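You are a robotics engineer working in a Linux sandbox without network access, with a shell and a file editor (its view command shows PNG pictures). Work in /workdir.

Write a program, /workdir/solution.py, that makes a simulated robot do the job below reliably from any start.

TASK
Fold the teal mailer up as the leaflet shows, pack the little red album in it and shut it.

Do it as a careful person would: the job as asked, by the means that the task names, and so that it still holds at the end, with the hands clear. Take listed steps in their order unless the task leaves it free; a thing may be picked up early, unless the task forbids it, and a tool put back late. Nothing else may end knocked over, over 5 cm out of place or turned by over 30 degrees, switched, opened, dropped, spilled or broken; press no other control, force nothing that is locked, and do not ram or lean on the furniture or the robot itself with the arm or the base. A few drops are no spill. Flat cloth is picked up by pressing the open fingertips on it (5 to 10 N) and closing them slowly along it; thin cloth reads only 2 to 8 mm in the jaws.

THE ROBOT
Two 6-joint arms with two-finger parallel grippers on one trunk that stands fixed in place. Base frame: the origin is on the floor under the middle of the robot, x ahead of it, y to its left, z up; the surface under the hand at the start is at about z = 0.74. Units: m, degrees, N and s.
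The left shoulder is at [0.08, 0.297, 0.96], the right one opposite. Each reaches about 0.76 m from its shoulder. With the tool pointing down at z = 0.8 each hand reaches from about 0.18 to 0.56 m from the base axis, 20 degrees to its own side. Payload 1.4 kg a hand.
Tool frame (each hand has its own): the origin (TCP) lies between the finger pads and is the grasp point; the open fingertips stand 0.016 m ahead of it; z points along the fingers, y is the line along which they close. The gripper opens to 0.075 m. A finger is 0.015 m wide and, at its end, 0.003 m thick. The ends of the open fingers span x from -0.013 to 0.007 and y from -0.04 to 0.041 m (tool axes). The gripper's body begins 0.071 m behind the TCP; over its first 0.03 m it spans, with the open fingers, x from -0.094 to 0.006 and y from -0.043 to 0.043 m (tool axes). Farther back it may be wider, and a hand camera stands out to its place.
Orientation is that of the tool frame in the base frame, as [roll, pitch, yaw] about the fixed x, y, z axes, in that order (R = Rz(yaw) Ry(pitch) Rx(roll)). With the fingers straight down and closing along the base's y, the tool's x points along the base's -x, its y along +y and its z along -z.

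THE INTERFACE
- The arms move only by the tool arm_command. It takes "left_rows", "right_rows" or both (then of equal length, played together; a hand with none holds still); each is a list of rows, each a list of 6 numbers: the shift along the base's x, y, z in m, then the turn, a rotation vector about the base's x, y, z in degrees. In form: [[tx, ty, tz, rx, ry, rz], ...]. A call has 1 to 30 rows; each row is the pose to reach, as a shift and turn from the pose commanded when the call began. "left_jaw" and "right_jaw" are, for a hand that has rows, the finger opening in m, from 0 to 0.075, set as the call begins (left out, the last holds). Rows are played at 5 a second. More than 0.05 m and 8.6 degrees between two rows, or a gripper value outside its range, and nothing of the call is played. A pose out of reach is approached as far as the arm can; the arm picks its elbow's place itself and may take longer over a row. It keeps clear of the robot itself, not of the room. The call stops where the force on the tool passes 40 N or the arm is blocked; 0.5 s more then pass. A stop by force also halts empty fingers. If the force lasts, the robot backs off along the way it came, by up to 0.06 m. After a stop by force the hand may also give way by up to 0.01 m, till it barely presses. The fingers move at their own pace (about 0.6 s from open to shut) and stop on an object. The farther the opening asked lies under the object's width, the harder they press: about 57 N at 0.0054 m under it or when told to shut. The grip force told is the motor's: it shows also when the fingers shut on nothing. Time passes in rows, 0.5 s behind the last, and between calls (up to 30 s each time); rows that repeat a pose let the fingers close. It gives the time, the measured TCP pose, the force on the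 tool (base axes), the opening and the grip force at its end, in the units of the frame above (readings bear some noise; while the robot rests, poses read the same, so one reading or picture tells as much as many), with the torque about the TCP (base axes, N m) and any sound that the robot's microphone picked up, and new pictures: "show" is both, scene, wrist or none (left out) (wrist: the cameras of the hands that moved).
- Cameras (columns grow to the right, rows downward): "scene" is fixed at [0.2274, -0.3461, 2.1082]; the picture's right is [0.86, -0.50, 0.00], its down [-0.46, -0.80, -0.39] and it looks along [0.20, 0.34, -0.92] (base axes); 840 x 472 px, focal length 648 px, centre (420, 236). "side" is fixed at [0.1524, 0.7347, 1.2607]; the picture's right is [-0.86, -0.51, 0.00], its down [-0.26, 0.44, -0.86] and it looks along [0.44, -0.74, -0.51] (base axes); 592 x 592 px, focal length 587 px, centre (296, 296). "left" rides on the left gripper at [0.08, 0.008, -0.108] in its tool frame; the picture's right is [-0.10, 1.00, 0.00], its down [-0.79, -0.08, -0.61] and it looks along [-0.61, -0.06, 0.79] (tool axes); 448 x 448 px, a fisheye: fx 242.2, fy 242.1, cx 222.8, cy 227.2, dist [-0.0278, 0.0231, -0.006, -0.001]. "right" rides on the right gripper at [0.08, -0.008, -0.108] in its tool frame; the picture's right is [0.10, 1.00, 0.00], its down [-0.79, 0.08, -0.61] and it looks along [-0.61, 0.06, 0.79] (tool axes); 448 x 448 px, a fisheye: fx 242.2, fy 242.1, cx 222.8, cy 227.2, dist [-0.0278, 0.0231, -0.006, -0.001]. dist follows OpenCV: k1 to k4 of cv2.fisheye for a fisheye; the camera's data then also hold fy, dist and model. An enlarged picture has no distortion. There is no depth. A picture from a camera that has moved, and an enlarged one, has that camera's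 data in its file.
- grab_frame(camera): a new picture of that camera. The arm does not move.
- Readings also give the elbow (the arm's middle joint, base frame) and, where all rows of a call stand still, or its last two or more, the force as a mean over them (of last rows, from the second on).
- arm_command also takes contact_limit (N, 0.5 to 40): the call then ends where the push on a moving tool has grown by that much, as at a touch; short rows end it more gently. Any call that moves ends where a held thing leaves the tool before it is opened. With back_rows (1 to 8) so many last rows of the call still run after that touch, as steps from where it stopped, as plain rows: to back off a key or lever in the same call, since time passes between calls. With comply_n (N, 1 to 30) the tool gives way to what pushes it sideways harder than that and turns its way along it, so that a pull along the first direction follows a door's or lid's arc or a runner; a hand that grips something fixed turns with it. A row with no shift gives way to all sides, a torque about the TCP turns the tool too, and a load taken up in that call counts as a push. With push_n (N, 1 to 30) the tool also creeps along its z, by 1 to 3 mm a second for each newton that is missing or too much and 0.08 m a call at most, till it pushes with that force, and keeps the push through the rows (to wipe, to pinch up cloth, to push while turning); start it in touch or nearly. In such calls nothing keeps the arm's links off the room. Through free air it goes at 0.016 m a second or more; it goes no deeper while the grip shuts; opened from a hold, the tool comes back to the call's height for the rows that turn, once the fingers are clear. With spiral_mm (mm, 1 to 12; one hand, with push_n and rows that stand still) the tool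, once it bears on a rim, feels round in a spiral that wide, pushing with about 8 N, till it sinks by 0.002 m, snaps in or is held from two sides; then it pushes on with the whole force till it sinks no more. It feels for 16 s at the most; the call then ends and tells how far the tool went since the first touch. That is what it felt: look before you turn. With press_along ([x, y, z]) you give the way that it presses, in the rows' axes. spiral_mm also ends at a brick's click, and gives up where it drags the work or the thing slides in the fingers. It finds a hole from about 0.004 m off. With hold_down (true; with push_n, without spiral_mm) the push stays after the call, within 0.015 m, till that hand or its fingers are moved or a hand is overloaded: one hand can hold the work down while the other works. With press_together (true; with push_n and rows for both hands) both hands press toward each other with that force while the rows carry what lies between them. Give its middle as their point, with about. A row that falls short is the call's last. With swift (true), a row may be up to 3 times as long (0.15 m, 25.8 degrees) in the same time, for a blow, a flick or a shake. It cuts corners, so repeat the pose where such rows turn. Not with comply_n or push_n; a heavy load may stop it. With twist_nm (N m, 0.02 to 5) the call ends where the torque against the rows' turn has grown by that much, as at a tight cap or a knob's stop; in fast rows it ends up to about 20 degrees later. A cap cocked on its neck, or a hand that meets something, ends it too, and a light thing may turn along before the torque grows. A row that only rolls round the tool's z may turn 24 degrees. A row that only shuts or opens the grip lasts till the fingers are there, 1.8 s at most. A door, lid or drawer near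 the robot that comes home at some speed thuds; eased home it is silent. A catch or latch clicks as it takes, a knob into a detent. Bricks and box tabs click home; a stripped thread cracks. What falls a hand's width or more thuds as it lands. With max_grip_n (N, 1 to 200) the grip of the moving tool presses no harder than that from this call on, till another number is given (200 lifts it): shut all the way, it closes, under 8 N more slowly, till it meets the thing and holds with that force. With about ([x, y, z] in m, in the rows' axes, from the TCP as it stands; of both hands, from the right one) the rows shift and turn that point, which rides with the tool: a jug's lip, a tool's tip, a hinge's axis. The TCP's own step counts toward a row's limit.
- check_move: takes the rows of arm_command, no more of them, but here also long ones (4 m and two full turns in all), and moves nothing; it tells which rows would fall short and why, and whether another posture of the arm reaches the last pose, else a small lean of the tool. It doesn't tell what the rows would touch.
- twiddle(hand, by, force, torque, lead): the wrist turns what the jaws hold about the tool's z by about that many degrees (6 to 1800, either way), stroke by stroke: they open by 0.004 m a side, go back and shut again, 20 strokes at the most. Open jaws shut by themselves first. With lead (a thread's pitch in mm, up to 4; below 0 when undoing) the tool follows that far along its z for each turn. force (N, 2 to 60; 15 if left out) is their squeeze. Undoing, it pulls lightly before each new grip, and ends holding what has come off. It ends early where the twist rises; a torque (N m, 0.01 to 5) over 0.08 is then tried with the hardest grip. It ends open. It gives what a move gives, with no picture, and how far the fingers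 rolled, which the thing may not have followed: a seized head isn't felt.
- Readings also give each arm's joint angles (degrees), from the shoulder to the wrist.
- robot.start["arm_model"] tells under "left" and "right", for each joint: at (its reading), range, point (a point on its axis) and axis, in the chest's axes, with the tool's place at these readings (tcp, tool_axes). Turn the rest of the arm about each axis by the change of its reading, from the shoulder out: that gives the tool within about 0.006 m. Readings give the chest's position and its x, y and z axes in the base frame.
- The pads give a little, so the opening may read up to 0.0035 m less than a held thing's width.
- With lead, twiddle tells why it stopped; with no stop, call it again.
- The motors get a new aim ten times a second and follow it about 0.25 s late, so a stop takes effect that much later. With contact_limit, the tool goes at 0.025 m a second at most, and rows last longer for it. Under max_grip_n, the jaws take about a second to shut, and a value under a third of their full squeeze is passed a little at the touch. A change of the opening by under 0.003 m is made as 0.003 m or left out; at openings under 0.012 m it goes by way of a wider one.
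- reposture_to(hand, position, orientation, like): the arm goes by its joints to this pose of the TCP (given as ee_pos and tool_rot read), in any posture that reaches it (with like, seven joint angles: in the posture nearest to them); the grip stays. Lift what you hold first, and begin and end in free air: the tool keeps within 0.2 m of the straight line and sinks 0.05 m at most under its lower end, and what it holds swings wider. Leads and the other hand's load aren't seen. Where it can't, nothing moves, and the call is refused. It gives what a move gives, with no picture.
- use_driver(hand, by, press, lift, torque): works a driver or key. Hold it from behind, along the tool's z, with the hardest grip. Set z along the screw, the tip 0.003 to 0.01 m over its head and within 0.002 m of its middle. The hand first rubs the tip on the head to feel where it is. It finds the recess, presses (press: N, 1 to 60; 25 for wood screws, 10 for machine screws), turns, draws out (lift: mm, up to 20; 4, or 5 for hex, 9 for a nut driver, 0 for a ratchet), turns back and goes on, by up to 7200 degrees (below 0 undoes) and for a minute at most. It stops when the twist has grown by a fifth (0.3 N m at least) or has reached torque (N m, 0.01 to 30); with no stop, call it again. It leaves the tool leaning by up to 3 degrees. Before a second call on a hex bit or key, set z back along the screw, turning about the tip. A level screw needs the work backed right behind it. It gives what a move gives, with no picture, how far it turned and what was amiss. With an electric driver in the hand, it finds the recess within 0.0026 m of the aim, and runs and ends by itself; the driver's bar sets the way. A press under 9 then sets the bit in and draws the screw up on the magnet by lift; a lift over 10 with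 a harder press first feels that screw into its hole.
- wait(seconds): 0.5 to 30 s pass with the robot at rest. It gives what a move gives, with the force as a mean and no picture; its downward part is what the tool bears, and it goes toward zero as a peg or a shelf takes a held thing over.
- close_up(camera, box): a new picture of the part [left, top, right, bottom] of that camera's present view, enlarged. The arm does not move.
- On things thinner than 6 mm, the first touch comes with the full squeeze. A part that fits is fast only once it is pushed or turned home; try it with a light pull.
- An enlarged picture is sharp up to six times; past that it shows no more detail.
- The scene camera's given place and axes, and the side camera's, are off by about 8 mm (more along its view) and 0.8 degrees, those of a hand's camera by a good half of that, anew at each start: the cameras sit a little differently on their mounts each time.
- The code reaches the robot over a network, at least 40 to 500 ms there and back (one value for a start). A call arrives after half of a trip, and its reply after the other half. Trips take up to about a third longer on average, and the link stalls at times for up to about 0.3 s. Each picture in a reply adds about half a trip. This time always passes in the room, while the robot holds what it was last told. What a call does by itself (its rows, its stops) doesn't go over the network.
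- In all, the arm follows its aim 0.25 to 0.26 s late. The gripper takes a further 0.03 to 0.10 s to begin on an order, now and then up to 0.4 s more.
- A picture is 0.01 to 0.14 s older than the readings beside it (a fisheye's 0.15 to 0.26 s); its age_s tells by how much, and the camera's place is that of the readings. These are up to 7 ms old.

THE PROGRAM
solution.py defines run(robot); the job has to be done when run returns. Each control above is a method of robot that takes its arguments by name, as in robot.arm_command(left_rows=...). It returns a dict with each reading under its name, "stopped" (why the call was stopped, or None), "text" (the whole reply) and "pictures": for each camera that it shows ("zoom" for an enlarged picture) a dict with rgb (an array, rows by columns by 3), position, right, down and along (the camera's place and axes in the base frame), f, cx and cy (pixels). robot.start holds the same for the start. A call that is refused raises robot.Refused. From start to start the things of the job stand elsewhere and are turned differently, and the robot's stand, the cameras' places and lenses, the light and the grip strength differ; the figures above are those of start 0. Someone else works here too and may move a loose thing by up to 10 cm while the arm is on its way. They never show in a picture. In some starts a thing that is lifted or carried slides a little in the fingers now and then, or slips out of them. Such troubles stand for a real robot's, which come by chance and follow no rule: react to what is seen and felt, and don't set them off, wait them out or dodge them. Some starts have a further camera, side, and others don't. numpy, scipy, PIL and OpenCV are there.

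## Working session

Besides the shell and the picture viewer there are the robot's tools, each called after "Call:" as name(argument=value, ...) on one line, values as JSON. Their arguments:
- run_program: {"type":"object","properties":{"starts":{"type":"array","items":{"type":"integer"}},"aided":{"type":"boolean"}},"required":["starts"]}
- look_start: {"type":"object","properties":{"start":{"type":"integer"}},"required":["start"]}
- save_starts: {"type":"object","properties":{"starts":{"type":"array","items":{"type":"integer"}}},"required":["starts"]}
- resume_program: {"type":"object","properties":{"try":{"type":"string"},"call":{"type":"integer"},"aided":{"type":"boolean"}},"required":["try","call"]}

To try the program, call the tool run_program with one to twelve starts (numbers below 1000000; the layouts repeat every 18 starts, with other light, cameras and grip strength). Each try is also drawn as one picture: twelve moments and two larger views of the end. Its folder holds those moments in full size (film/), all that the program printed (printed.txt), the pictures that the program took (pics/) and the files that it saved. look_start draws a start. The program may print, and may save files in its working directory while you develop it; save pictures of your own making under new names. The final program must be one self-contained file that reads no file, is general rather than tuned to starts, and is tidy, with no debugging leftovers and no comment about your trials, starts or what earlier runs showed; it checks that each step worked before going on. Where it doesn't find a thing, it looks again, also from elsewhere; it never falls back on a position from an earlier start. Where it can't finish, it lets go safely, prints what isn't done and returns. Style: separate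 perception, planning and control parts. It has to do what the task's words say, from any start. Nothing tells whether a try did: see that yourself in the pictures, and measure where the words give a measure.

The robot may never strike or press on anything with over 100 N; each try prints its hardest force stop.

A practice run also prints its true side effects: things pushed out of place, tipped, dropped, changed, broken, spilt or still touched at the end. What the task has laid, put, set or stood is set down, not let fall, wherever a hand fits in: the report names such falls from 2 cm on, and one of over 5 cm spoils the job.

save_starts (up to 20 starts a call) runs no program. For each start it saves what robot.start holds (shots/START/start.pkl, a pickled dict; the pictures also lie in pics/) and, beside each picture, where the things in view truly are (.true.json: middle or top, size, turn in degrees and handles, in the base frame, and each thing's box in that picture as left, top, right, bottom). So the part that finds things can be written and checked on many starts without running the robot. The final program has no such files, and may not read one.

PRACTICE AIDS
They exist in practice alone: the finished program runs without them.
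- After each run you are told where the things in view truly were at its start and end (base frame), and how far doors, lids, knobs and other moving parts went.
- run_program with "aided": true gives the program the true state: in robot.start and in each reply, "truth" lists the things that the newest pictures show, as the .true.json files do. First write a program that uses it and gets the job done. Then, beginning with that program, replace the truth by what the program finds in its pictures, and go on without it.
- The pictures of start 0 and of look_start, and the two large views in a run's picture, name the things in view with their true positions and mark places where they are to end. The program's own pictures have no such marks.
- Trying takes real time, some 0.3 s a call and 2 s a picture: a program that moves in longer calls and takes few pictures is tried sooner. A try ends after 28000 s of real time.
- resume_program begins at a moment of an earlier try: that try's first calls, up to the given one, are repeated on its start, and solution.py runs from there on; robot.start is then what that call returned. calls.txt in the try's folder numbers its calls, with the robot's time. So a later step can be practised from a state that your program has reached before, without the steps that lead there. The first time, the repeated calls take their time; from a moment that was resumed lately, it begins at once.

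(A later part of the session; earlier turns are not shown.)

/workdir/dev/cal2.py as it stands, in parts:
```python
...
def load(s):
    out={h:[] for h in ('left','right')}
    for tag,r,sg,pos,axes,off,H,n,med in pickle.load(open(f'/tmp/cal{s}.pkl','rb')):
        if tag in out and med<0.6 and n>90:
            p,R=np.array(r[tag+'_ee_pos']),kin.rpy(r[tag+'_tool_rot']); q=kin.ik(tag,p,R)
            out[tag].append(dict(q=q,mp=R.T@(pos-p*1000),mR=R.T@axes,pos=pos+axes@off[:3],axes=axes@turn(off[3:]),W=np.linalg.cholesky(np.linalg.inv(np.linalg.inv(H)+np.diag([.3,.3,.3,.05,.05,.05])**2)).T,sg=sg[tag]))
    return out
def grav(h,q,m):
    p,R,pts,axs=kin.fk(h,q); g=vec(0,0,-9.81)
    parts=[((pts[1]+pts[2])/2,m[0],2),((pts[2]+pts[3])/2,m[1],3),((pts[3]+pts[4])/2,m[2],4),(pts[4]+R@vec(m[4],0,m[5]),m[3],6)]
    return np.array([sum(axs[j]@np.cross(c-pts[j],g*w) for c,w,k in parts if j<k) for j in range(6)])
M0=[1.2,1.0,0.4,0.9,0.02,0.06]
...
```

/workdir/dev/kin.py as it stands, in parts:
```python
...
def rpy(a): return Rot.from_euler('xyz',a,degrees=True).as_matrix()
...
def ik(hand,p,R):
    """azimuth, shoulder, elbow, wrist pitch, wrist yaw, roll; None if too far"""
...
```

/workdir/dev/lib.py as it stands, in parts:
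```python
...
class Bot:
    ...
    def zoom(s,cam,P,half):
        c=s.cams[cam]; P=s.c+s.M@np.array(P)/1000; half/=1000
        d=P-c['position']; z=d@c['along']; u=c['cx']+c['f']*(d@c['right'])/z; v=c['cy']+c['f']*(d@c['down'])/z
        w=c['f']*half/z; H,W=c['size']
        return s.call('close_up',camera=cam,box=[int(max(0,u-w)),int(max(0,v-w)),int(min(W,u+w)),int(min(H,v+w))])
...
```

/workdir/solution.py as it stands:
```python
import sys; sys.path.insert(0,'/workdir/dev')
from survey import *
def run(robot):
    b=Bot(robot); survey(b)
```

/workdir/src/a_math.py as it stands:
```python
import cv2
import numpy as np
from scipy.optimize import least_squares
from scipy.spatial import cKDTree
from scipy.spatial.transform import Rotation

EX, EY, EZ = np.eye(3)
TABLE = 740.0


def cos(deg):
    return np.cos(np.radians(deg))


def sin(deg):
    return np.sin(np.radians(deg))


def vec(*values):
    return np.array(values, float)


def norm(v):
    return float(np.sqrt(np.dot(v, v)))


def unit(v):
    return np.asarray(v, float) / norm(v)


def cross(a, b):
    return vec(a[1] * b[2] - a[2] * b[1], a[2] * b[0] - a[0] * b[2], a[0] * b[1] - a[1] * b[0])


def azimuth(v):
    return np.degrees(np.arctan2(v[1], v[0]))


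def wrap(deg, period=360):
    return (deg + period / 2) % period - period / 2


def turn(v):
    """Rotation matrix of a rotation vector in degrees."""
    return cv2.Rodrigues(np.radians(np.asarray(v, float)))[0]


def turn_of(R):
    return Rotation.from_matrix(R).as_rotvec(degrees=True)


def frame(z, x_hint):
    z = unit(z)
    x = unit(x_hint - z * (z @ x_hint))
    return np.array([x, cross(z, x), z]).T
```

```bash
cd /workdir; for r in 022 030 032 033 038 039 042 043 046 047 048 050 053 068 069 071 073 080; do d=$(ls -d runs/${r}_*|head -1); echo "## $d"; grep -v '^from\|^import\|^$' $d/solution.py; done; cat dev/show.sh dev/dry.py dev/survey.py dev/cal3.py
```

```text
## runs/022_start14
def run(robot):
    b=Bot(robot)
    drag(b); front_lift(b)
## runs/030_start14
def run(robot):
    b=Bot(robot,('022_start14',5))
    flap_up(b); flap_pinch(b); front(b)
## runs/032_start14
def run(robot):
    b=Bot(robot,('030_start14',28))
    swing(b)
## runs/033_start14
def run(robot):
    b=Bot(robot,('032_start14',46)); h='right'; b.shape=dict(bw=35)
    G=lambda t,F=(0,0,-2):wall_grip(b,h,t,44,35,F,v=35); look=lambda:b.look((0,-20,30),150,('side',))
    b.do('left',b.P(-230,70,150,tool(10,0,175)),hold=0)
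    b.do(h,G(75)); b.place((0.36,0.05),-100); b.do(h,G(90)); look()
    b.do(h,[G(t) for t in (110,130,152)],hold=8); b.say('over',h); look()
    b.do(h,[G(t,(0,0,0)) for t in (130,105,78)]); look(); b.mark('over')
    b.do(h,G(78,(0,0,0)),jaw=0.02,hold=3); look(); b.do(h,G(78,(0,0,0)),jaw=0.0,hold=3)
    b.place((0.41,0.05),-95); b.do(h,G(78,(0,0,0)))
    b.do(h,[G(t,(0,0,-1)) for t in (60,35)],hold=5); b.say('back',h); look()
    b.do(h,G(68,(0,0,0))); b.do(h,G(68,(0,0,0)),jaw=0.03,hold=3); look()
## runs/038_start14
def run(robot):
    b=Bot(robot,('033_start14',52)); h='right'; b.shape=dict(bw=30,fw=145)
    G=lambda t,F=(0,0,-2):wall_grip(b,h,t,44,35,F,v=35); look=lambda:b.look((0,-20,30),150,('side',))
    def rest(tag):
        b.do(h,[G(t,(0,0,0)) for t in (130,110,95)]); b.do(h,G(95,(0,0,0)),jaw=0.04,hold=4); note(tag); look(); b.call('wait',seconds=10); look()
        b.do(h,G(88,(0,0,0)),jaw=0.0,hold=4)
    def over(): b.do(h,[G(t) for t in (110,130,152)],hold=2); look()
    rest('plain')
    over(); b.call('wait',seconds=30); b.call('wait',seconds=30); look(); rest('held 60')
    for i in range(4): b.do(h,[G(t) for t in (110,130,152,130,110,80,55,80)],hold=0,turn=8)
    over(); rest('cycled')
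## runs/039_start14
def run(robot):
    b=Bot(robot,('038_start14',81)); b.shape=dict(bw=35,fw=74)
    back_over(b); b.shape=dict(bw=85,fw=80)
    b.do('left',b.P(-220,30,140,tool(50,0,180)),hold=0,jaw=0.0)
    b.go(**carry(b,(0.37,0.03),-85,lambda t:dict(right=swing_grip(b,0,80,v=35,F=(0,0,-5*t))))); sync(b)
    ear(b,'left',-1,ang(b,'front wall')); sync(b); ear(b,'left',1,ang(b,'back wall'),end=138); sync(b); b.mark('ears')
## runs/042_start14
def run(robot):
    b=Bot(robot,('039_start14',110)); b.shape=dict(bw=80,fw=80); b.mailer()
    ear(b,'left',1,ang(b,'back wall'),end=150); sync(b); b.shape=dict(bw=80,fw=80,lbe=85,lfe=85); nudge(b,'left'); sync(b); b.mark('ears')
    roll(b,'left')
## runs/043_start14
def run(robot):
    b=Bot(robot,('042_start14',116)); b.mailer()
    b.shape=dict(bw=70,fw=80,lbe=85,lfe=85); nudge(b,'left'); sync(b); b.mark('ears')
    roll(b,'left')
## runs/046_start14
def run(robot):
    b=Bot(robot,('043_start14',143)); b.mailer(); h='left'; k=-1; Y=-12
    b.shape=dict(bw=85,fw=85,lbe=85,lfe=85)
    def look(t):
        b.say(t,h); note('     gf',b.r[h+'_gripper_force'],'lam',np.degrees(np.arcsin((b.M.T@b.pose(h)[1][:,2])[0])).round(1),'T',(b.M.T@b.r[h+'_torque']).round(2)); b.look((k*75,0,15),70,('scene',))
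    def P(d,z,lam,F=(0,0),bk=15): return b.P(k*d,Y,z,roll_R(h,lam,bk),F=(k*F[0],0,F[1]))
    b.do(h,P(76,16,0),jaw=0.042,ramp=3); b.do(h,P(76,9,-3),hold=3)
    b.do(h,P(88,10,-3),jaw=0.0,ramp=3,hold=6); look('b')
    b.do(h,P(89,10,-3,(0,-8)),hold=3,jaw=0.0,max_grip_n=15); look('soft')
    b.do(h,P(89,10,-3,(0,-16)),hold=3); look('down')
    b.do(h,P(90,9,-12,(0,-14)),hold=3,turn=4); look('-12')
    b.do(h,P(92,9,-20,(0,-14)),hold=3,turn=4); look('-20')
    b.do(h,P(92,9,-20,(0,-4)),jaw=0.04,hold=3); look('open')
    b.do(h,P(88,70,0),hold=3); look('up')
## runs/047_start14
def run(robot):
    b=Bot(robot,('046_start14',158+1)); b.mailer(); h='left'
    b.shape=dict(bw=87,fw=87,lbe=90,lfe=90,low=90,lwt=90,liw=90)
    b.do(h,side_grip(b,h,90,-10,70,0),jaw=0.0,max_grip_n=200,hold=3)
    b.do(h,[side_grip(b,h,90,-10,57,0),side_grip(b,h,90,-10,57,0,15)],step=0.008); b.say('top',h); sync(b)
    b.do(h,side_grip(b,h,90,-10,72,0)); sync(b)
    b.do(h,side_grip(b,h,90,-20,72,0,back=25),jaw=0.04); b.do(h,side_grip(b,h,90,-20,22,-2,back=25)); b.do(h,side_grip(b,h,90,-20,22,-2,back=25),jaw=0.0,hold=4); b.say('hold',h)
    b.do(h,side_grip(b,h,90,-20,22,-2,8,back=25)); sync(b)
    h='right'; b.do(h,wall_grip(b,h,87,44,35,v=35),jaw=0.03,hold=3); b.do(h,wall_grip(b,h,87,44,35,v=35,back=65),hold=0); sync(b); b.mark('swapped')
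    ear(b,h,-1,87); sync(b); b.shape.update(rfe=85); ear(b,h,1,87,end=150); sync(b); b.mark('right ears')
## runs/048_start14
def run(robot):
    b=Bot(robot,('047_start14',164)); b.mailer()
    b.shape=dict(bw=88,fw=88,lbe=90,lfe=90,low=90,lwt=90,liw=90)
    hold_side(b,'left')
    h='right'; b.do(h,wall_grip(b,h,87,44,35,v=35),jaw=0.03,hold=3); b.do(h,wall_grip(b,h,87,44,35,v=35,back=65),hold=0); sync(b); b.mark('swapped')
    ear(b,h,-1,87,end=120); sync(b); b.shape.update(rfe=85); ear(b,h,1,87,end=135); sync(b); b.mark('right ears'); b.shape.update(rbe=85)
    b.do(h,b.P(150,0,80,mtool(h,50,180,270)),hold=0)
    roll(b,h,front=False); seat(b,h)
## runs/050_start14
def run(robot):
    b=Bot(robot,('048_start14',213)); b.mailer()
    b.shape=dict(bw=88,fw=88,lbe=90,lfe=90,low=90,lwt=90,liw=90,rfe=90,rbe=90,row=90,rwt=90,riw=90)
    h='left'; G=lambda z,F=0:side_grip(b,h,90,-8,z,-2,F,back=40)
    b.do(h,G(28),jaw=0.04,hold=3); b.do(h,[G(75),b.P(-220,-20,130,tool(0,0,-90))],hold=0)
    b.do('right',b.P(150,-20,110,tool(10,90,-90)),hold=0)
    slide_album(b,np.array([0.48,-0.14])); pack(b)
## runs/053_start14
def run(robot):
    b=Bot(robot,('050_start14',230)); b.mailer()
    b.shape=dict(bw=90,fw=89,lbe=90,lfe=90,low=90,lwt=90,liw=90,rfe=90,rbe=90,row=90,rwt=90,riw=90)
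    twist(b)
    l=38 if DRY(b) else ang(b,'lid'); b.shape.update(llw=90,rlw=90,l=l)
    if l<28: return
    rim(b,'left'); sync(b); b.mark('rim'); tuck_in(b,l)
## runs/068_start14
def run(robot):
    b=Bot(robot,('053_start14',244))
    lid_down(b); tuck_paddle(b)
## runs/069_start14
def run(robot):
    b=Bot(robot,('068_start14',267))
    tuck_paddle(b)
## runs/071_start14
def run(robot):
    b=Bot(robot,('069_start14',275)); tuck_fold(b,47); tuck_enter(b)
## runs/073_start14
def run(robot):
    b=Bot(robot,('071_start14',292)); tuck_enter(b); press_lid(b)
## runs/080_start14
def run(robot):
    b=Bot(robot,('078_start14',314)); tuck_enter5(b); press_lid(b)
#!/bin/bash
cat $(ls -d /workdir/runs/* | tail -1)/notes.txt | cut -c1-220 | sed -E "${F:-s/^//}" | tail -${N:-70}; [ -n "$1" ] && /workdir/dev/mont.py last 'pics/*zoom.png' "$@"; true
#!/usr/bin/env python3
import sys,os,pickle,json,glob,numpy as np
os.makedirs('/tmp/dry',exist_ok=True); os.chdir('/tmp/dry')
if os.path.exists('notes.txt'): os.remove('notes.txt')
sys.path.insert(0,'/workdir'); sys.path.insert(0,'/workdir/dev')
import lib,box; from lib import *; from geom import *
st=sys.argv[1]
class Fake:
    class Refused(Exception): pass
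    dry=True
    def __init__(s):
        s.start=pickle.load(open(f'/workdir/shots/{st}/start.pkl','rb'))
        s.start['truth']=[t for f in glob.glob(f'/workdir/shots/{st}/pics/*.true.json') for t in json.load(open(f))['things']]
    def rep(s):
        b=BOT[0]; r=dict(b.r,stopped=None,text='',truth=[dict(b.truth['teal mailer'],centre=list(b.c),yaw=b.yaw)])
        for h in HANDS: r[h+'_ee_pos']=list(b.des[h][0]); r[h+'_tool_rot']=list(Rot.from_matrix(b.des[h][1]).as_euler('xyz',degrees=True))
        return r
    def arm_command(s,**k):
        b=BOT[0]; r=s.rep(); prev={h:b.pose(h) for h in HANDS}; worst=[9,9,99,9]; near={}
        for h in HANDS:
            if h+'_jaw' in k: r[h+'_grip_width']=k[h+'_jaw']
        n=len(k.get('left_rows') or k.get('right_rows'))
        for i in sorted(set(list(range(0,n,2))+[n-1])):
            P={}; shape=b.shape(b) if callable(b.shape) else b.shape
            for h in HANDS:
                p,R=prev[h]
                if h+'_rows' in k: p,R=b.plan[h][i][:2]
                P[h]=hand_points(h,p,R,r[h+'_grip_width']); worst[1]=min(worst[1],platform_gap(P[h][:-300])); worst[2]=min(worst[2],margin(h,p,R))
                L=(P[h]-p)@R; worst[3]=min(worst[3],P[h][L[:,2]<-0.015][:,2].min()-0.74)
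                if i==n-1 or not b.mem.get('moving'):
                    T=cKDTree((P[h][L[:,2]<-0.025]-b.c)@b.M*1000)
                    for name,pts in box.cloud(shape).items():
                        d=T.query(pts,distance_upper_bound=7)[0].min()
                        if d<7: near[h[0]+':'+name]=round(min(d,near.get(h[0]+':'+name,9)))
            worst[0]=min(worst[0],gap(P['left'],P['right']))
        out=[f'{t} {v:.0f}' for t,v,lim in (('hands',worst[0]*1000,15),('platform',worst[1]*1000,15),('joint',worst[2],6),('table',worst[3]*1000,6)) if v<lim]
        if out or near: print(f'call {b.n}:',*out,near or '')
        return r
    def __getattr__(s,n): return lambda **k:s.rep()
BOT=[]; init=Bot.__init__
def ini(s,*a,**k): BOT.append(s); init(s,*a,**k)
Bot.__init__=ini
import solution
try: solution.run(Fake()); print('dry ok',BOT[0].n,'calls')
except RuntimeError as e: print('FAIL',e)
from ops import *
import pickle
def survey(b,n=16):
    data=[]; rng=np.random.default_rng(1)
    def keep(r,tag):
        data.append(dict(tag=tag,r={k:v for k,v in b.r.items() if k not in('pictures','truth','text')},pics=r.get('pictures',{}),sg={h:b.mem.get('sg'+h) for h in HANDS}))
    keep(b.robot.start,'start')
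    home={h:(lambda p:(p,tool(0,0,az(p-BASE[h])+180)))(np.array([0.26,-0.40*SIDE[h],0.92])) for h in HANDS}
    b.go(**home,step=0.04,turn=8)
    keep(b.zoom('scene',(0,60,0),300),'scene'); keep(b.call('grab_frame',camera='side'),'side')
    for h in HANDS:
        o=geom.hand_points(OTHER[h],*home[OTHER[h]],0.075); k=0
        while k<n:
            R=mtool(h,rng.uniform(0,60),rng.uniform(60,260),rng.uniform(-180,180)); R=Rz(-90)@R
            tip=b.c+[*rng.uniform(-0.14,0.14,2),rng.uniform(0.04,0.14)]; p=tip-R@TIP
            if margin(h,p,R)<12 or tip[0]>0.52: continue
            cam=p+R@[0.08,0,-0.108]; al=R@[-0.61,0,0.79]
            if unit(b.c+b.M@[0,0.04,0]-cam)@al<0.8: continue
            q0,q1=ik(h,*b.des[h]),ik(h,p,R)
            if np.abs(q1-q0).max()>110: continue
            way=[fk(h,q0+(q1-q0)*t)[:2] for t in np.linspace(0,1,9)[1:]]
            if any((lambda P:P[:,2].min()<0.77 or geom.platform_gap(P[:-100])<0.025 or geom.gap(P,o)<0.04 or P[:,0].max()>0.62)(geom.hand_points(h,*w,0.075)) for w in way): continue
            k+=1
            b.do(h,way,step=0.04,turn=8,hold=3,jaw=0.075 if k%3 else 0.0); keep(b.call('grab_frame',camera=h),h)
        q0,q1=ik(h,*b.des[h]),ik(h,*home[h]); b.do(h,(b.des[h][0]+[0,0,0.04],b.des[h][1]) if margin(h,b.des[h][0]+[0,0,0.04],b.des[h][1])>2 else b.des[h]); q0=ik(h,*b.des[h])
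        b.do(h,[fk(h,q0+(q1-q0)*t)[:2] for t in np.linspace(0,1,9)[1:]],step=0.04,turn=8)
    pickle.dump((data,b.truth['teal mailer'],b.robot.start['arm_model']),open('survey.pkl','wb'))
from cal2 import *
def resid(h,D,x,opts,raw=False):
    out=[]; it=iter(np.split(x,np.cumsum([6,6]+[N[o] for o in opts])))
    dq=next(it); mount=next(it); P={o:next(it) for o in opts}
    for d in D:
        q=d['q']+dq+P.get('flex',0)*d['g']+P.get('dir',0)*d['sg']+P.get('gain',0)*d['q']/100+P.get('bl',0)*np.tanh(d['g']/0.03)
        if 'sin' in P: q=q+P['sin'][:6]*sin(d['q'])+P['sin'][6:]*cos(d['q'])
        p,R,pts,axs=kin.fk(h,q); p=p*1000
        if 'len' in P: p=p+sum(unit(pts[i+1]-pts[i])*P['len'][i-1] for i in (1,2,3))
        if 'base' in P: p=p+P['base']
        if 'tilt' in P: T=turn([*P['tilt'],0]); p=T@(p-kin.BASE[h]*1000)+kin.BASE[h]*1000; R=T@R
        pos=p+R@d['mp']; axes=R@d['mR']; pos=pos+axes@mount[:3]; axes=axes@turn(mount[3:])
        e=np.r_[d['axes'].T@(pos-d['pos']),turn_of(d['axes'].T@axes)]; out.append(e if raw else d['W']@e)
    return np.array(out)
N=dict(flex=6,dir=6,gain=6,bl=6,len=3,base=3,tilt=2,sin=12)
AA={s:load(s) for s in (14,0,5,8)}
for opts in eval(sys.argv[1]):
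  print(opts)
  for s,A in AA.items():
    for h,D in A.items():
        for d in D: d['g']=grav(h,d['q'],M0)
        n=sum(N[o] for o in opts)
        f=lambda x:np.r_[resid(h,D,x,opts).ravel(),x[:6]/3,x[6:9]/5,x[9:12]/0.6,x[12:]/5]
        r=least_squares(f,np.zeros(12+n)); x=r.x; e=resid(h,D,x,opts,True)
        if len(sys.argv)>2: print('  ',s,h[0],f'chi {np.sqrt(np.sum(r.fun**2)/(96-12-n)):.2f}',e.std(0),'dq',x[:6],'mt',x[6:12],x[12:])
        else: print(f'{np.sqrt(np.sum(r.fun**2)/(96-12-n)):.2f}',end=' ')
  print()
```

```bash
cd /workdir; cat dev/mont.py dev/cal1.py dev/cal2.py; ls runs/048_start14 runs/048_start14/pics | head -70; cat runs/048_start14/calls.txt | tail -5; ls -la --time-style=full-iso runs/081_start*/notes.txt runs/081_start*/survey.pkl
```

```text
#!/usr/bin/env python3
"""mont.py RUN pattern cols size [slice]"""
import sys,glob,cv2,numpy as np,os
run=sorted(glob.glob(f'/workdir/runs/{sys.argv[1]}*'))[-1] if sys.argv[1]!='last' else sorted(glob.glob('/workdir/runs/*'))[-1]
fs=sorted(glob.glob(f'{run}/{sys.argv[2]}')); cols=int(sys.argv[3]); S=int(sys.argv[4])
if len(sys.argv)>5:
    a=sys.argv[5]
    fs=[fs[int(i)] for i in a.split(',')] if ':' not in a else eval(f'fs[{a}]')
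ims=[]
for f in fs:
    im=cv2.imread(f);H,W=im.shape[:2]
    if W>H: im=im[:,(W-H)//2:(W+H)//2]
    im=cv2.resize(im,(S,S),interpolation=cv2.INTER_AREA)
    for c,t in (((0,0,0),3),((255,255,255),1)): cv2.putText(im,os.path.basename(f)[:-4],(3,14),0,0.45,c,t)
    ims.append(im)
while len(ims)%cols: ims.append(np.zeros((S,S,3),np.uint8))
if os.path.exists('/tmp/a.png'): os.remove('/tmp/a.png')
cv2.imwrite('/tmp/a.png',np.vstack([np.hstack(ims[i:i+cols]) for i in range(0,len(ims),cols)])); print(run,len(fs))
import sys,pickle,time; sys.path.insert(0,'/workdir/src')
from d_see import *
np.set_printoptions(precision=1,suppress=True,linewidth=200)
def draw(view,m,off,matches=None):
    im=np.ascontiguousarray(view.data['rgb'][...,::-1]).copy(); st=m.stacked(); px=view.project(rim_points(st,facing(st,view)),off)
    for poly in np.split((px*8).astype('i4'),np.flatnonzero(np.diff(RIM_PANEL))+1): cv2.polylines(im,[poly],True,(0,255,255),1,cv2.LINE_AA,3)
    if matches:
        for p in matches[2]: cv2.circle(im,tuple(int(x) for x in p.round()),1,(255,0,255),-1)
    return im
if __name__=='__main__':
  for s in sys.argv[1:]:
    data,truth,_=pickle.load(open(f'/workdir/runs/081_start{s}/survey.pkl','rb'))
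    m=flat_mailer(truth['centre'][0]*1000,truth['centre'][1]*1000,truth['yaw']); ims=[]; out=[]
    for d in data[1:]:
        v=View(next(iter(d['pics'].values()))); t=time.time()
        _,off,H,e,ma=fit([v],m,{},[(10,4)],reaches=(35,35,25,25,15,15,8,8,5,3,3))
        if len(sys.argv)==2: print(d['tag'],off[0],len(e),ma[0][5],f'{np.median(np.abs(e)):.2f}',np.sqrt(np.diag(np.linalg.inv(H))).round(2),f'{time.time()-t:.2f}')
        ims.append(cv2.resize(draw(v,m,off[0],ma[0]),(300,300),interpolation=cv2.INTER_AREA)); out.append((d['tag'],d['r'],d['sg'],v.position,v.axes,off[0],H,len(e),np.median(np.abs(e))))
    pickle.dump(out,open(f'/tmp/cal{s}.pkl','wb'))
    cv2.imwrite('/tmp/a.png',np.vstack([np.hstack(ims[i:i+5]) for i in (0,5,20)]))
import sys,pickle; sys.path.insert(0,'/workdir/src'); sys.path.insert(0,'/workdir/dev')
from a_math import *
import kin
np.set_printoptions(precision=1,suppress=True,linewidth=200)
def load(s):
    out={h:[] for h in ('left','right')}
    for tag,r,sg,pos,axes,off,H,n,med in pickle.load(open(f'/tmp/cal{s}.pkl','rb')):
        if tag in out and med<0.6 and n>90:
            p,R=np.array(r[tag+'_ee_pos']),kin.rpy(r[tag+'_tool_rot']); q=kin.ik(tag,p,R)
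            out[tag].append(dict(q=q,mp=R.T@(pos-p*1000),mR=R.T@axes,pos=pos+axes@off[:3],axes=axes@turn(off[3:]),W=np.linalg.cholesky(np.linalg.inv(np.linalg.inv(H)+np.diag([.3,.3,.3,.05,.05,.05])**2)).T,sg=sg[tag]))
    return out
def grav(h,q,m):
    p,R,pts,axs=kin.fk(h,q); g=vec(0,0,-9.81)
    parts=[((pts[1]+pts[2])/2,m[0],2),((pts[2]+pts[3])/2,m[1],3),((pts[3]+pts[4])/2,m[2],4),(pts[4]+R@vec(m[4],0,m[5]),m[3],6)]
    return np.array([sum(axs[j]@np.cross(c-pts[j],g*w) for c,w,k in parts if j<k) for j in range(6)])
M0=[1.2,1.0,0.4,0.9,0.02,0.06]
def resid(h,D,dq,mount,extra,raw=False):
    out=[]
    for d in D:
        p,R,_,_=kin.fk(h,d['q']+dq+extra(h,d)); pos=p*1000+R@d['mp']; axes=R@d['mR']; pos=pos+axes@mount[:3]; axes=axes@turn(mount[3:])
        e=np.r_[d['axes'].T@(pos-d['pos']),turn_of(d['axes'].T@axes)]; out.append(e if raw else d['W']@e)
    return np.array(out)
if __name__=='__main__':
  for s in (14,0,5,8):
    A=load(s)
    for h,D in A.items():
        for d in D: d['g']=grav(h,d['q'],M0)
        for name,n,ex in (('offs',0,lambda x:lambda h,d:0),('flex',6,lambda x:lambda h,d:x*d['g']),('flex+bl',12,lambda x:lambda h,d:x[:6]*d['g']+x[6:]*np.tanh(d['g']/0.03))):
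            f=lambda x:np.r_[resid(h,D,x[:6],x[6:12],ex(x[12:])).ravel(),x[:6]/3,x[6:9]/5,x[9:12]/0.6,x[12:]/3]
            r=least_squares(f,np.zeros(12+n)); x=r.x; e=resid(h,D,x[:6],x[6:12],ex(x[12:]),True)
            print(s,h[0],len(D),f'{name:8s} chi {np.sqrt(np.mean(r.fun**2)):.2f}',e.std(0),'dq',x[:6],'mt',x[6:12],x[12:].round(2))
runs/048_start14:
calls.txt
film
film.png
log.pkl
notes.txt
pics
printed.txt
solution.py

runs/048_start14/pics:
209_zoom.json
209_zoom.png
214_zoom.json
214_zoom.png
217_zoom.json
217_zoom.png
222_zoom.json
222_zoom.png
224_zoom.json
224_zoom.png
229_zoom.json
229_zoom.png
231_zoom.json
231_zoom.png
236_zoom.json
236_zoom.png
239_zoom.json
239_zoom.png
242_zoom.json
242_zoom.png
244_zoom.json
244_zoom.png
246_zoom.json
246_zoom.png
249_zoom.json
249_zoom.png
251_zoom.json
251_zoom.png
256_zoom.json
256_zoom.png
262_zoom.json
262_zoom.png
209 522.5 s arm_command
210 524.3 s arm_command
211 526.9 s arm_command
212 529.0 s arm_command
213 529.1 s close_up
-rw-r--r-- 1 agent agent        0 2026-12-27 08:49:14.674216588 +0000 runs/081_start0/notes.txt
-rw-r--r-- 1 agent agent 25015424 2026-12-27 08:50:16.478219195 +0000 runs/081_start0/survey.pkl
-rw-r--r-- 1 agent agent        0 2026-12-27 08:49:14.482216580 +0000 runs/081_start14/notes.txt
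-rw-r--r-- 1 agent agent 25015424 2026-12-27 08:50:19.538219324 +0000 runs/081_start14/survey.pkl
-rw-r--r-- 1 agent agent        0 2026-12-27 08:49:12.642216502 +0000 runs/081_start5/notes.txt
-rw-r--r-- 1 agent agent 25015424 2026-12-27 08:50:15.502219154 +0000 runs/081_start5/survey.pkl
-rw-r--r-- 1 agent agent        0 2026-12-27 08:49:14.290216572 +0000 runs/081_start8/notes.txt
-rw-r--r-- 1 agent agent 25015424 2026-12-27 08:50:19.658219329 +0000 runs/081_start8/survey.pkl
```

```bash
cd /workdir; python - <<'E'
import cv2,glob,numpy as np
fs=[]
for r,idx in (('039',[1,5,9,13]),('043',[1,4,7,9]),('048',[2,8,12,-1]),('080',[0,1,3,-2])):
    L=sorted(glob.glob(f'runs/{r}_start14/pics/*zoom.png')); fs+=[L[i] for i in idx if i<len(L)]
ims=[cv2.resize(cv2.imread(f),(330,330)) for f in fs]
while len(ims)%4: ims.append(ims[0]*0)
cv2.imwrite('/tmp/a.png',np.vstack([np.hstack(ims[i:i+4]) for i in range(0,len(ims),4)])); print(fs, cv2.imread(fs[0]).shape)
E
```

```text
['runs/039_start14/pics/113_zoom.png', 'runs/039_start14/pics/123_zoom.png', 'runs/039_start14/pics/134_zoom.png', 'runs/039_start14/pics/146_zoom.png', 'runs/043_start14/pics/157_zoom.png', 'runs/043_start14/pics/165_zoom.png', 'runs/043_start14/pics/172_zoom.png', 'runs/043_start14/pics/175_zoom.png', 'runs/048_start14/pics/217_zoom.png', 'runs/048_start14/pics/239_zoom.png', 'runs/048_start14/pics/249_zoom.png', 'runs/048_start14/pics/262_zoom.png', 'runs/080_start14/pics/381_zoom.png', 'runs/080_start14/pics/382_zoom.png', 'runs/080_start14/pics/387_zoom.png', 'runs/080_start14/pics/405_zoom.png'] (472, 840, 3)
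```

View /tmp/a.png

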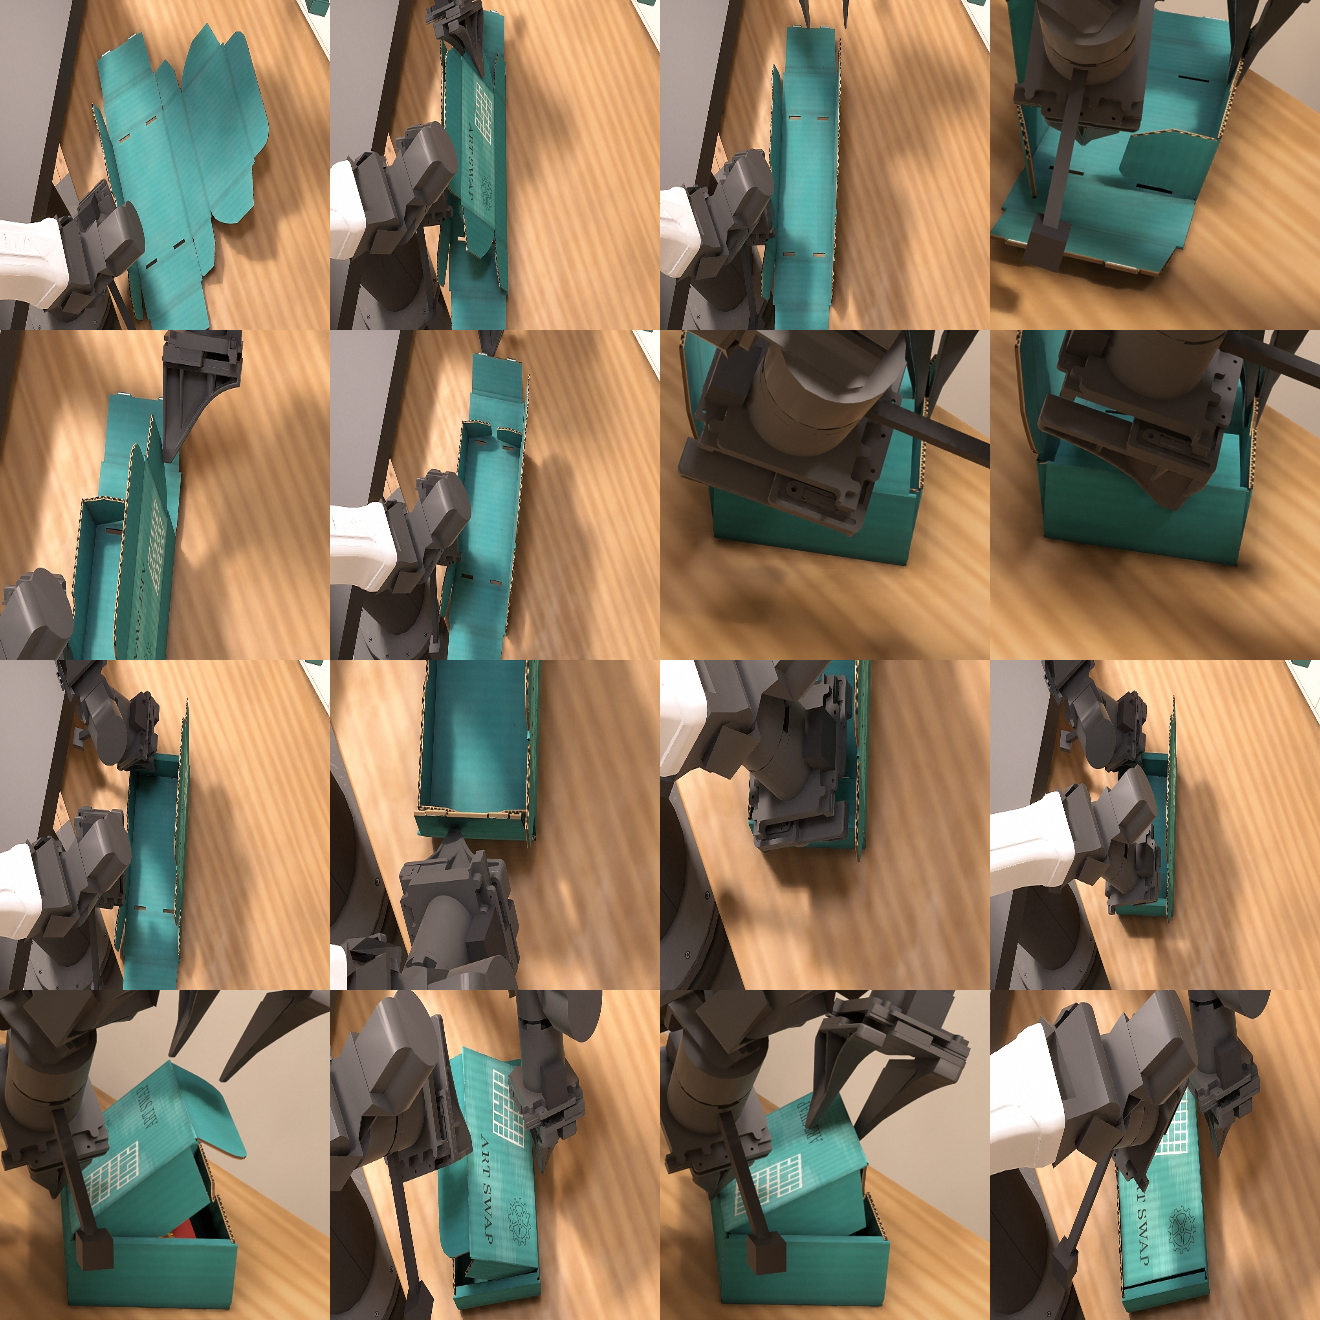

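```bash
cd /workdir/dev; cat > /tmp/fr.py <<'E'
import sys,pickle; sys.path.insert(0,'/workdir/dev'); sys.path.insert(0,'/workdir/src')
import kin, numpy as np
from cal2 import grav,M0
np.set_printoptions(precision=2,suppress=True,linewidth=200)
for s in range(18):
    r=pickle.load(open(f'/workdir/shots/{s}/start.pkl','rb'))
    e=[kin.ik(h,np.array(r[h+'_ee_pos']),kin.rpy(r[h+'_tool_rot']))-np.array(r[h+'_joint angles'])[[0,1,3,4,5,6]] for h in ('left','right')]
    if s in (0,1,7,12): print(s,r['chest position'],e[0],e[1],r['left_ee_pos'],r['right_ee_pos'])
print([k for k in r])
for s in (14,0,5,8):
    L,_=pickle.load(open(f'/workdir/runs/081_start{s}/log.pkl','rb'))
    for h in ('left','right'):
        rows=[];prev=None
        for e in L:
            if e['name']!='arm_command': continue
            qc=kin.ik(h,*e['cmd'][h])
            if prev is not None and np.abs(qc-prev).max()>1:
                q=kin.ik(h,np.array(e['r'][h+'_ee_pos']),kin.rpy(e['r'][h+'_tool_rot'])); rows.append((q-qc,e['mem']['sg'+h],grav(h,q,M0),np.abs(qc-prev)))
            prev=qc
        E,S,G,D=map(np.array,zip(*rows)); out=[]
        for j in range(6):
            k=D[:,j]>4; A=np.c_[-S[k,j],np.ones(k.sum())]; x=np.linalg.lstsq(A,E[k,j],rcond=None)[0]
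            A2=np.c_[A,G[k,j],-S[k,j]*np.abs(G[k,j])]; x2=np.linalg.lstsq(A2,E[k,j],rcond=None)[0]
            out.append(f'{x[0]:.2f} {x[1]:+.2f} ({np.std(E[k,j]-A@x):.2f}/{np.std(E[k,j]-A2@x2):.2f})')
        print(s,h[0],' | '.join(out))
E
python /tmp/fr.py; python cal3.py "[['base','tilt'],['base','tilt','dir'],['base','tilt','flex'],['base','tilt','dir','flex']]"
```

```text
0 [-0.0001, 0.0, 0.96] [-16.26   0.06  -0.05   0.06 -89.99 -15.86] [  0.05  -0.04  -0.03  -0.02 -90.82   0.05] [0.3656, 0.2515, 0.9512] [0.2854, -0.4302, 0.9483]
1 [0.0, 0.0, 0.9602] [-31.22  -0.03   0.12  -0.03 -89.95 -30.62] [ -0.03  -0.01  -0.06   0.02 -91.33  -0.03] [0.3342, 0.212, 0.9815] [0.2904, -0.4243, 1.0112]
7 [-0.0001, 0.0001, 0.96] [-21.45   0.05   0.02   0.07 -89.92 -21.25] [  0.09   0.12  -0.09  -0.03 -90.6   -0.01] [0.3111, 0.2446, 1.0196] [0.2899, -0.4231, 0.9965]
12 [0.0002, 0.0001, 0.96] [-62.58  -0.     0.02  -0.04 -90.07 -60.98] [  0.07   0.09  -0.09   0.01 -88.82   0.07] [0.3095, 0.1204, 0.951] [0.305, -0.1318, 0.9723]
['stopped', 'text', 'time', 'left_ee_pos', 'left_tool_rot', 'left_contact_force', 'left_torque', 'left_grip_width', 'left_gripper_force', 'left_joint angles', 'left_elbow', 'right_ee_pos', 'right_tool_rot', 'right_contact_force', 'right_torque', 'right_grip_width', 'right_gripper_force', 'right_joint angles', 'right_elbow', 'chest position', 'chest axes', 'pictures', 'arm_model']
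14 l 0.14 +0.01 (0.17/0.17) | 1.24 -0.22 (0.17/0.13) | 0.84 +0.39 (0.31/0.28) | 0.70 -0.13 (0.27/0.26) | 0.61 +0.05 (0.19/0.09) | 0.61 -0.03 (0.09/0.09)
14 r 0.29 -0.05 (0.17/0.17) | 1.30 -0.04 (0.35/0.19) | 0.68 +0.17 (0.37/0.37) | 0.62 +0.12 (0.27/0.23) | 0.80 +0.02 (0.23/0.14) | 0.66 +0.00 (0.18/0.17)
0 l 0.13 +0.13 (0.23/0.23) | 1.05 -0.06 (0.29/0.26) | 0.76 +0.21 (0.40/0.40) | 0.51 -0.05 (0.28/0.26) | 0.66 +0.05 (0.21/0.08) | 0.45 +0.12 (0.14/0.13)
0 r 0.21 +0.03 (0.17/0.17) | 1.43 +0.06 (0.29/0.18) | 0.88 +0.16 (0.30/0.30) | 0.71 +0.16 (0.32/0.23) | 0.76 +0.03 (0.13/0.08) | 0.68 -0.07 (0.14/0.12)
5 l 0.16 +0.05 (0.18/0.18) | 1.08 -0.09 (0.24/0.16) | 0.70 +0.08 (0.33/0.32) | 0.52 +0.04 (0.26/0.25) | 0.79 +0.14 (0.20/0.14) | 0.46 +0.01 (0.15/0.15)
5 r 0.20 +0.09 (0.14/0.14) | 1.55 +0.16 (0.40/0.19) | 0.99 -0.07 (0.35/0.31) | 0.67 +0.22 (0.28/0.25) | 0.71 -0.10 (0.20/0.12) | 0.54 +0.02 (0.11/0.10)
8 l 0.23 +0.00 (0.15/0.15) | 1.15 -0.10 (0.23/0.13) | 0.63 +0.21 (0.30/0.25) | 0.55 +0.04 (0.25/0.21) | 0.80 +0.06 (0.24/0.08) | 0.53 +0.04 (0.12/0.12)
8 r 0.23 -0.01 (0.13/0.13) | 1.39 +0.12 (0.30/0.18) | 0.74 +0.05 (0.36/0.33) | 0.62 +0.08 (0.29/0.25) | 0.68 -0.06 (0.18/0.09) | 0.51 +0.03 (0.14/0.12)
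['base', 'tilt']
1.64 1.85 1.83 1.88 1.57 1.91 2.05 1.82 
['base', 'tilt', 'dir']
1.04 1.17 1.42 1.20 1.13 1.32 1.21 0.97 
['base', 'tilt', 'flex']
1.62 1.57 1.68 1.74 1.30 1.90 1.71 1.65 
['base', 'tilt', 'dir', 'flex']
1.00 0.83 1.19 1.16 0.96 1.27 0.89 0.67 
```

```bash
cd /workdir; cat runs/*/notes.txt | grep '^   !' | sed -E 's/[0-9.]+/#/g' | cut -c1-330 | sort | uniq -c | sort -rn | head -24; python - <<'E'
import pickle
L,_=pickle.load(open('/workdir/runs/046_start14/log.pkl','rb'))
for e in L:
    if 'heard' in e['r'].get('text',''): print(e['n'],[k for k in e['r']],e['r']['text'][-300:]); break
r=pickle.load(open('/workdir/shots/0/start.pkl','rb')); print({k:(v if k!='rgb' else v.shape) for k,v in r['pictures']['left'].items()})
E
```

```text
     27    !! reach right [ # -#  #] [  #  # #  #  # #]
     19    !! reach right [ # -#  #] [ -#  #  #  #  # #]
     11    !! reach right [ # -#  #] [ -#  # #  #  # #]
      7    ! # ['stops so far: #, the hardest at # N']
      5    !! reach right [ # -#  #] [  #  # #  #   # #]
      5    ! # ['right hand out of reach, approached as far as the arm can: row # (row #: joint # at its end (# is at the shoulder); short by # m and # degrees)']
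      4    !! reach right [ # -#  #] [  #  #  #  #  # #]
      4    ! # ['right hand out of reach, approached as far as the arm can: row # (row #: the arm would meet the other arm; short by # m and # degrees)']
      3    !! reach right [ # -#  #] [ -#  #  #   #  # #]
      3    !! reach right [ # -#  #] [  #  # #   #  # #]
      3    !! reach right [ # -#   #] [ -#  # #  #  # #]
      3    !! reach right [ # -#   #] [  #  # #  #  # #]
      3    !! reach right [ #  -#  #] [ -#  # #  #  # #]
      3    !! reach right [ #  -#  #] [  #  # #  #  # #]
      3    !! reach right [ #   -#  #] [ -#  #  #  #  # #]
      3    ! # ["right hand out of reach, approached as far as the arm can: row # (row #: the arm would meet the robot's body; short by # m and # degrees)"]
      2    !! reach right [ # -#  #] [ -#  # #  #   # #]
      2    !! reach right [ # -#  #] [ -#   #   #  #  # #]
      2    !! reach right [ # -#  #] [  #   # #  #  # #]
      2    !! reach right [ # -#  # ] [  #  # #  #  # #]
      2    !! reach right [ # -#   #] [ -#  # #  #   # #]
      2    ! # ['stops so far: #, the hardest at # N', 'stopped in row # (left hand): the force on the tool passed its limit at # N (the readings are from after the stop); the commanded pose is now the measured one']
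      2    ! # ['heard: click, click']
      1    !! reach right [ # -#  #] [ -#  # #  #  #  #]
152 ['stopped', 'text', 'time', 'left_ee_pos', 'left_tool_rot', 'left_contact_force', 'left_mean force', 'left_torque', 'left_grip_width', 'left_gripper_force', 'left_joint angles', 'left_elbow', 'right_ee_pos', 'right_tool_rot', 'right_contact_force', 'right_mean force', 'right_torque', 'right_grip_width', 'right_gripper_force', 'right_joint angles', 'right_elbow', "left joints allow a turn about the tool's z of", 'chest position', 'chest axes', 'heard'] : 52.1
right_joint angles: [40.8, 27.5, 0.0, 124.6, 4.6, 62.7, -48.8]
right_elbow: [0.1679, -0.2069, 1.194]
left joints allow a turn about the tool's z of: [50.0, -70.0]
chest position: [-0.0002, -0.0, 0.9599]
chest axes: [[1.0, 0.0, 0.0003], [0.0, 1.0, 0.0], [-0.0003, 0.0, 1.0]]
heard: click, click
{'position': array([0.2858, 0.2601, 1.0592]), 'right': array([0.1017, 0.9948, 0.0074]), 'down': array([ 0.7862, -0.0849,  0.6122]), 'along': array([ 0.6096, -0.0565, -0.7907]), 'f': 242.2, 'cx': 222.8, 'cy': 227.2, 'fy': 242.1, 'dist': array([-0.0278,  0.0231, -0.006 , -0.001 ]), 'model': 'fisheye', 'age_s': 0.243, 'rgb': (448, 448, 3)}
```

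```bash
cd /workdir; python - <<'E'
import cv2,glob,numpy as np
ims=[cv2.resize(cv2.imread(f'shots/{s}/pics/000_scene.png'),(420,236),interpolation=cv2.INTER_AREA) for s in range(18)]
cv2.imwrite('/tmp/a.png',np.vstack([np.hstack(ims[i:i+3]) for i in range(0,18,3)]))
E
```

```text
(no output)
```

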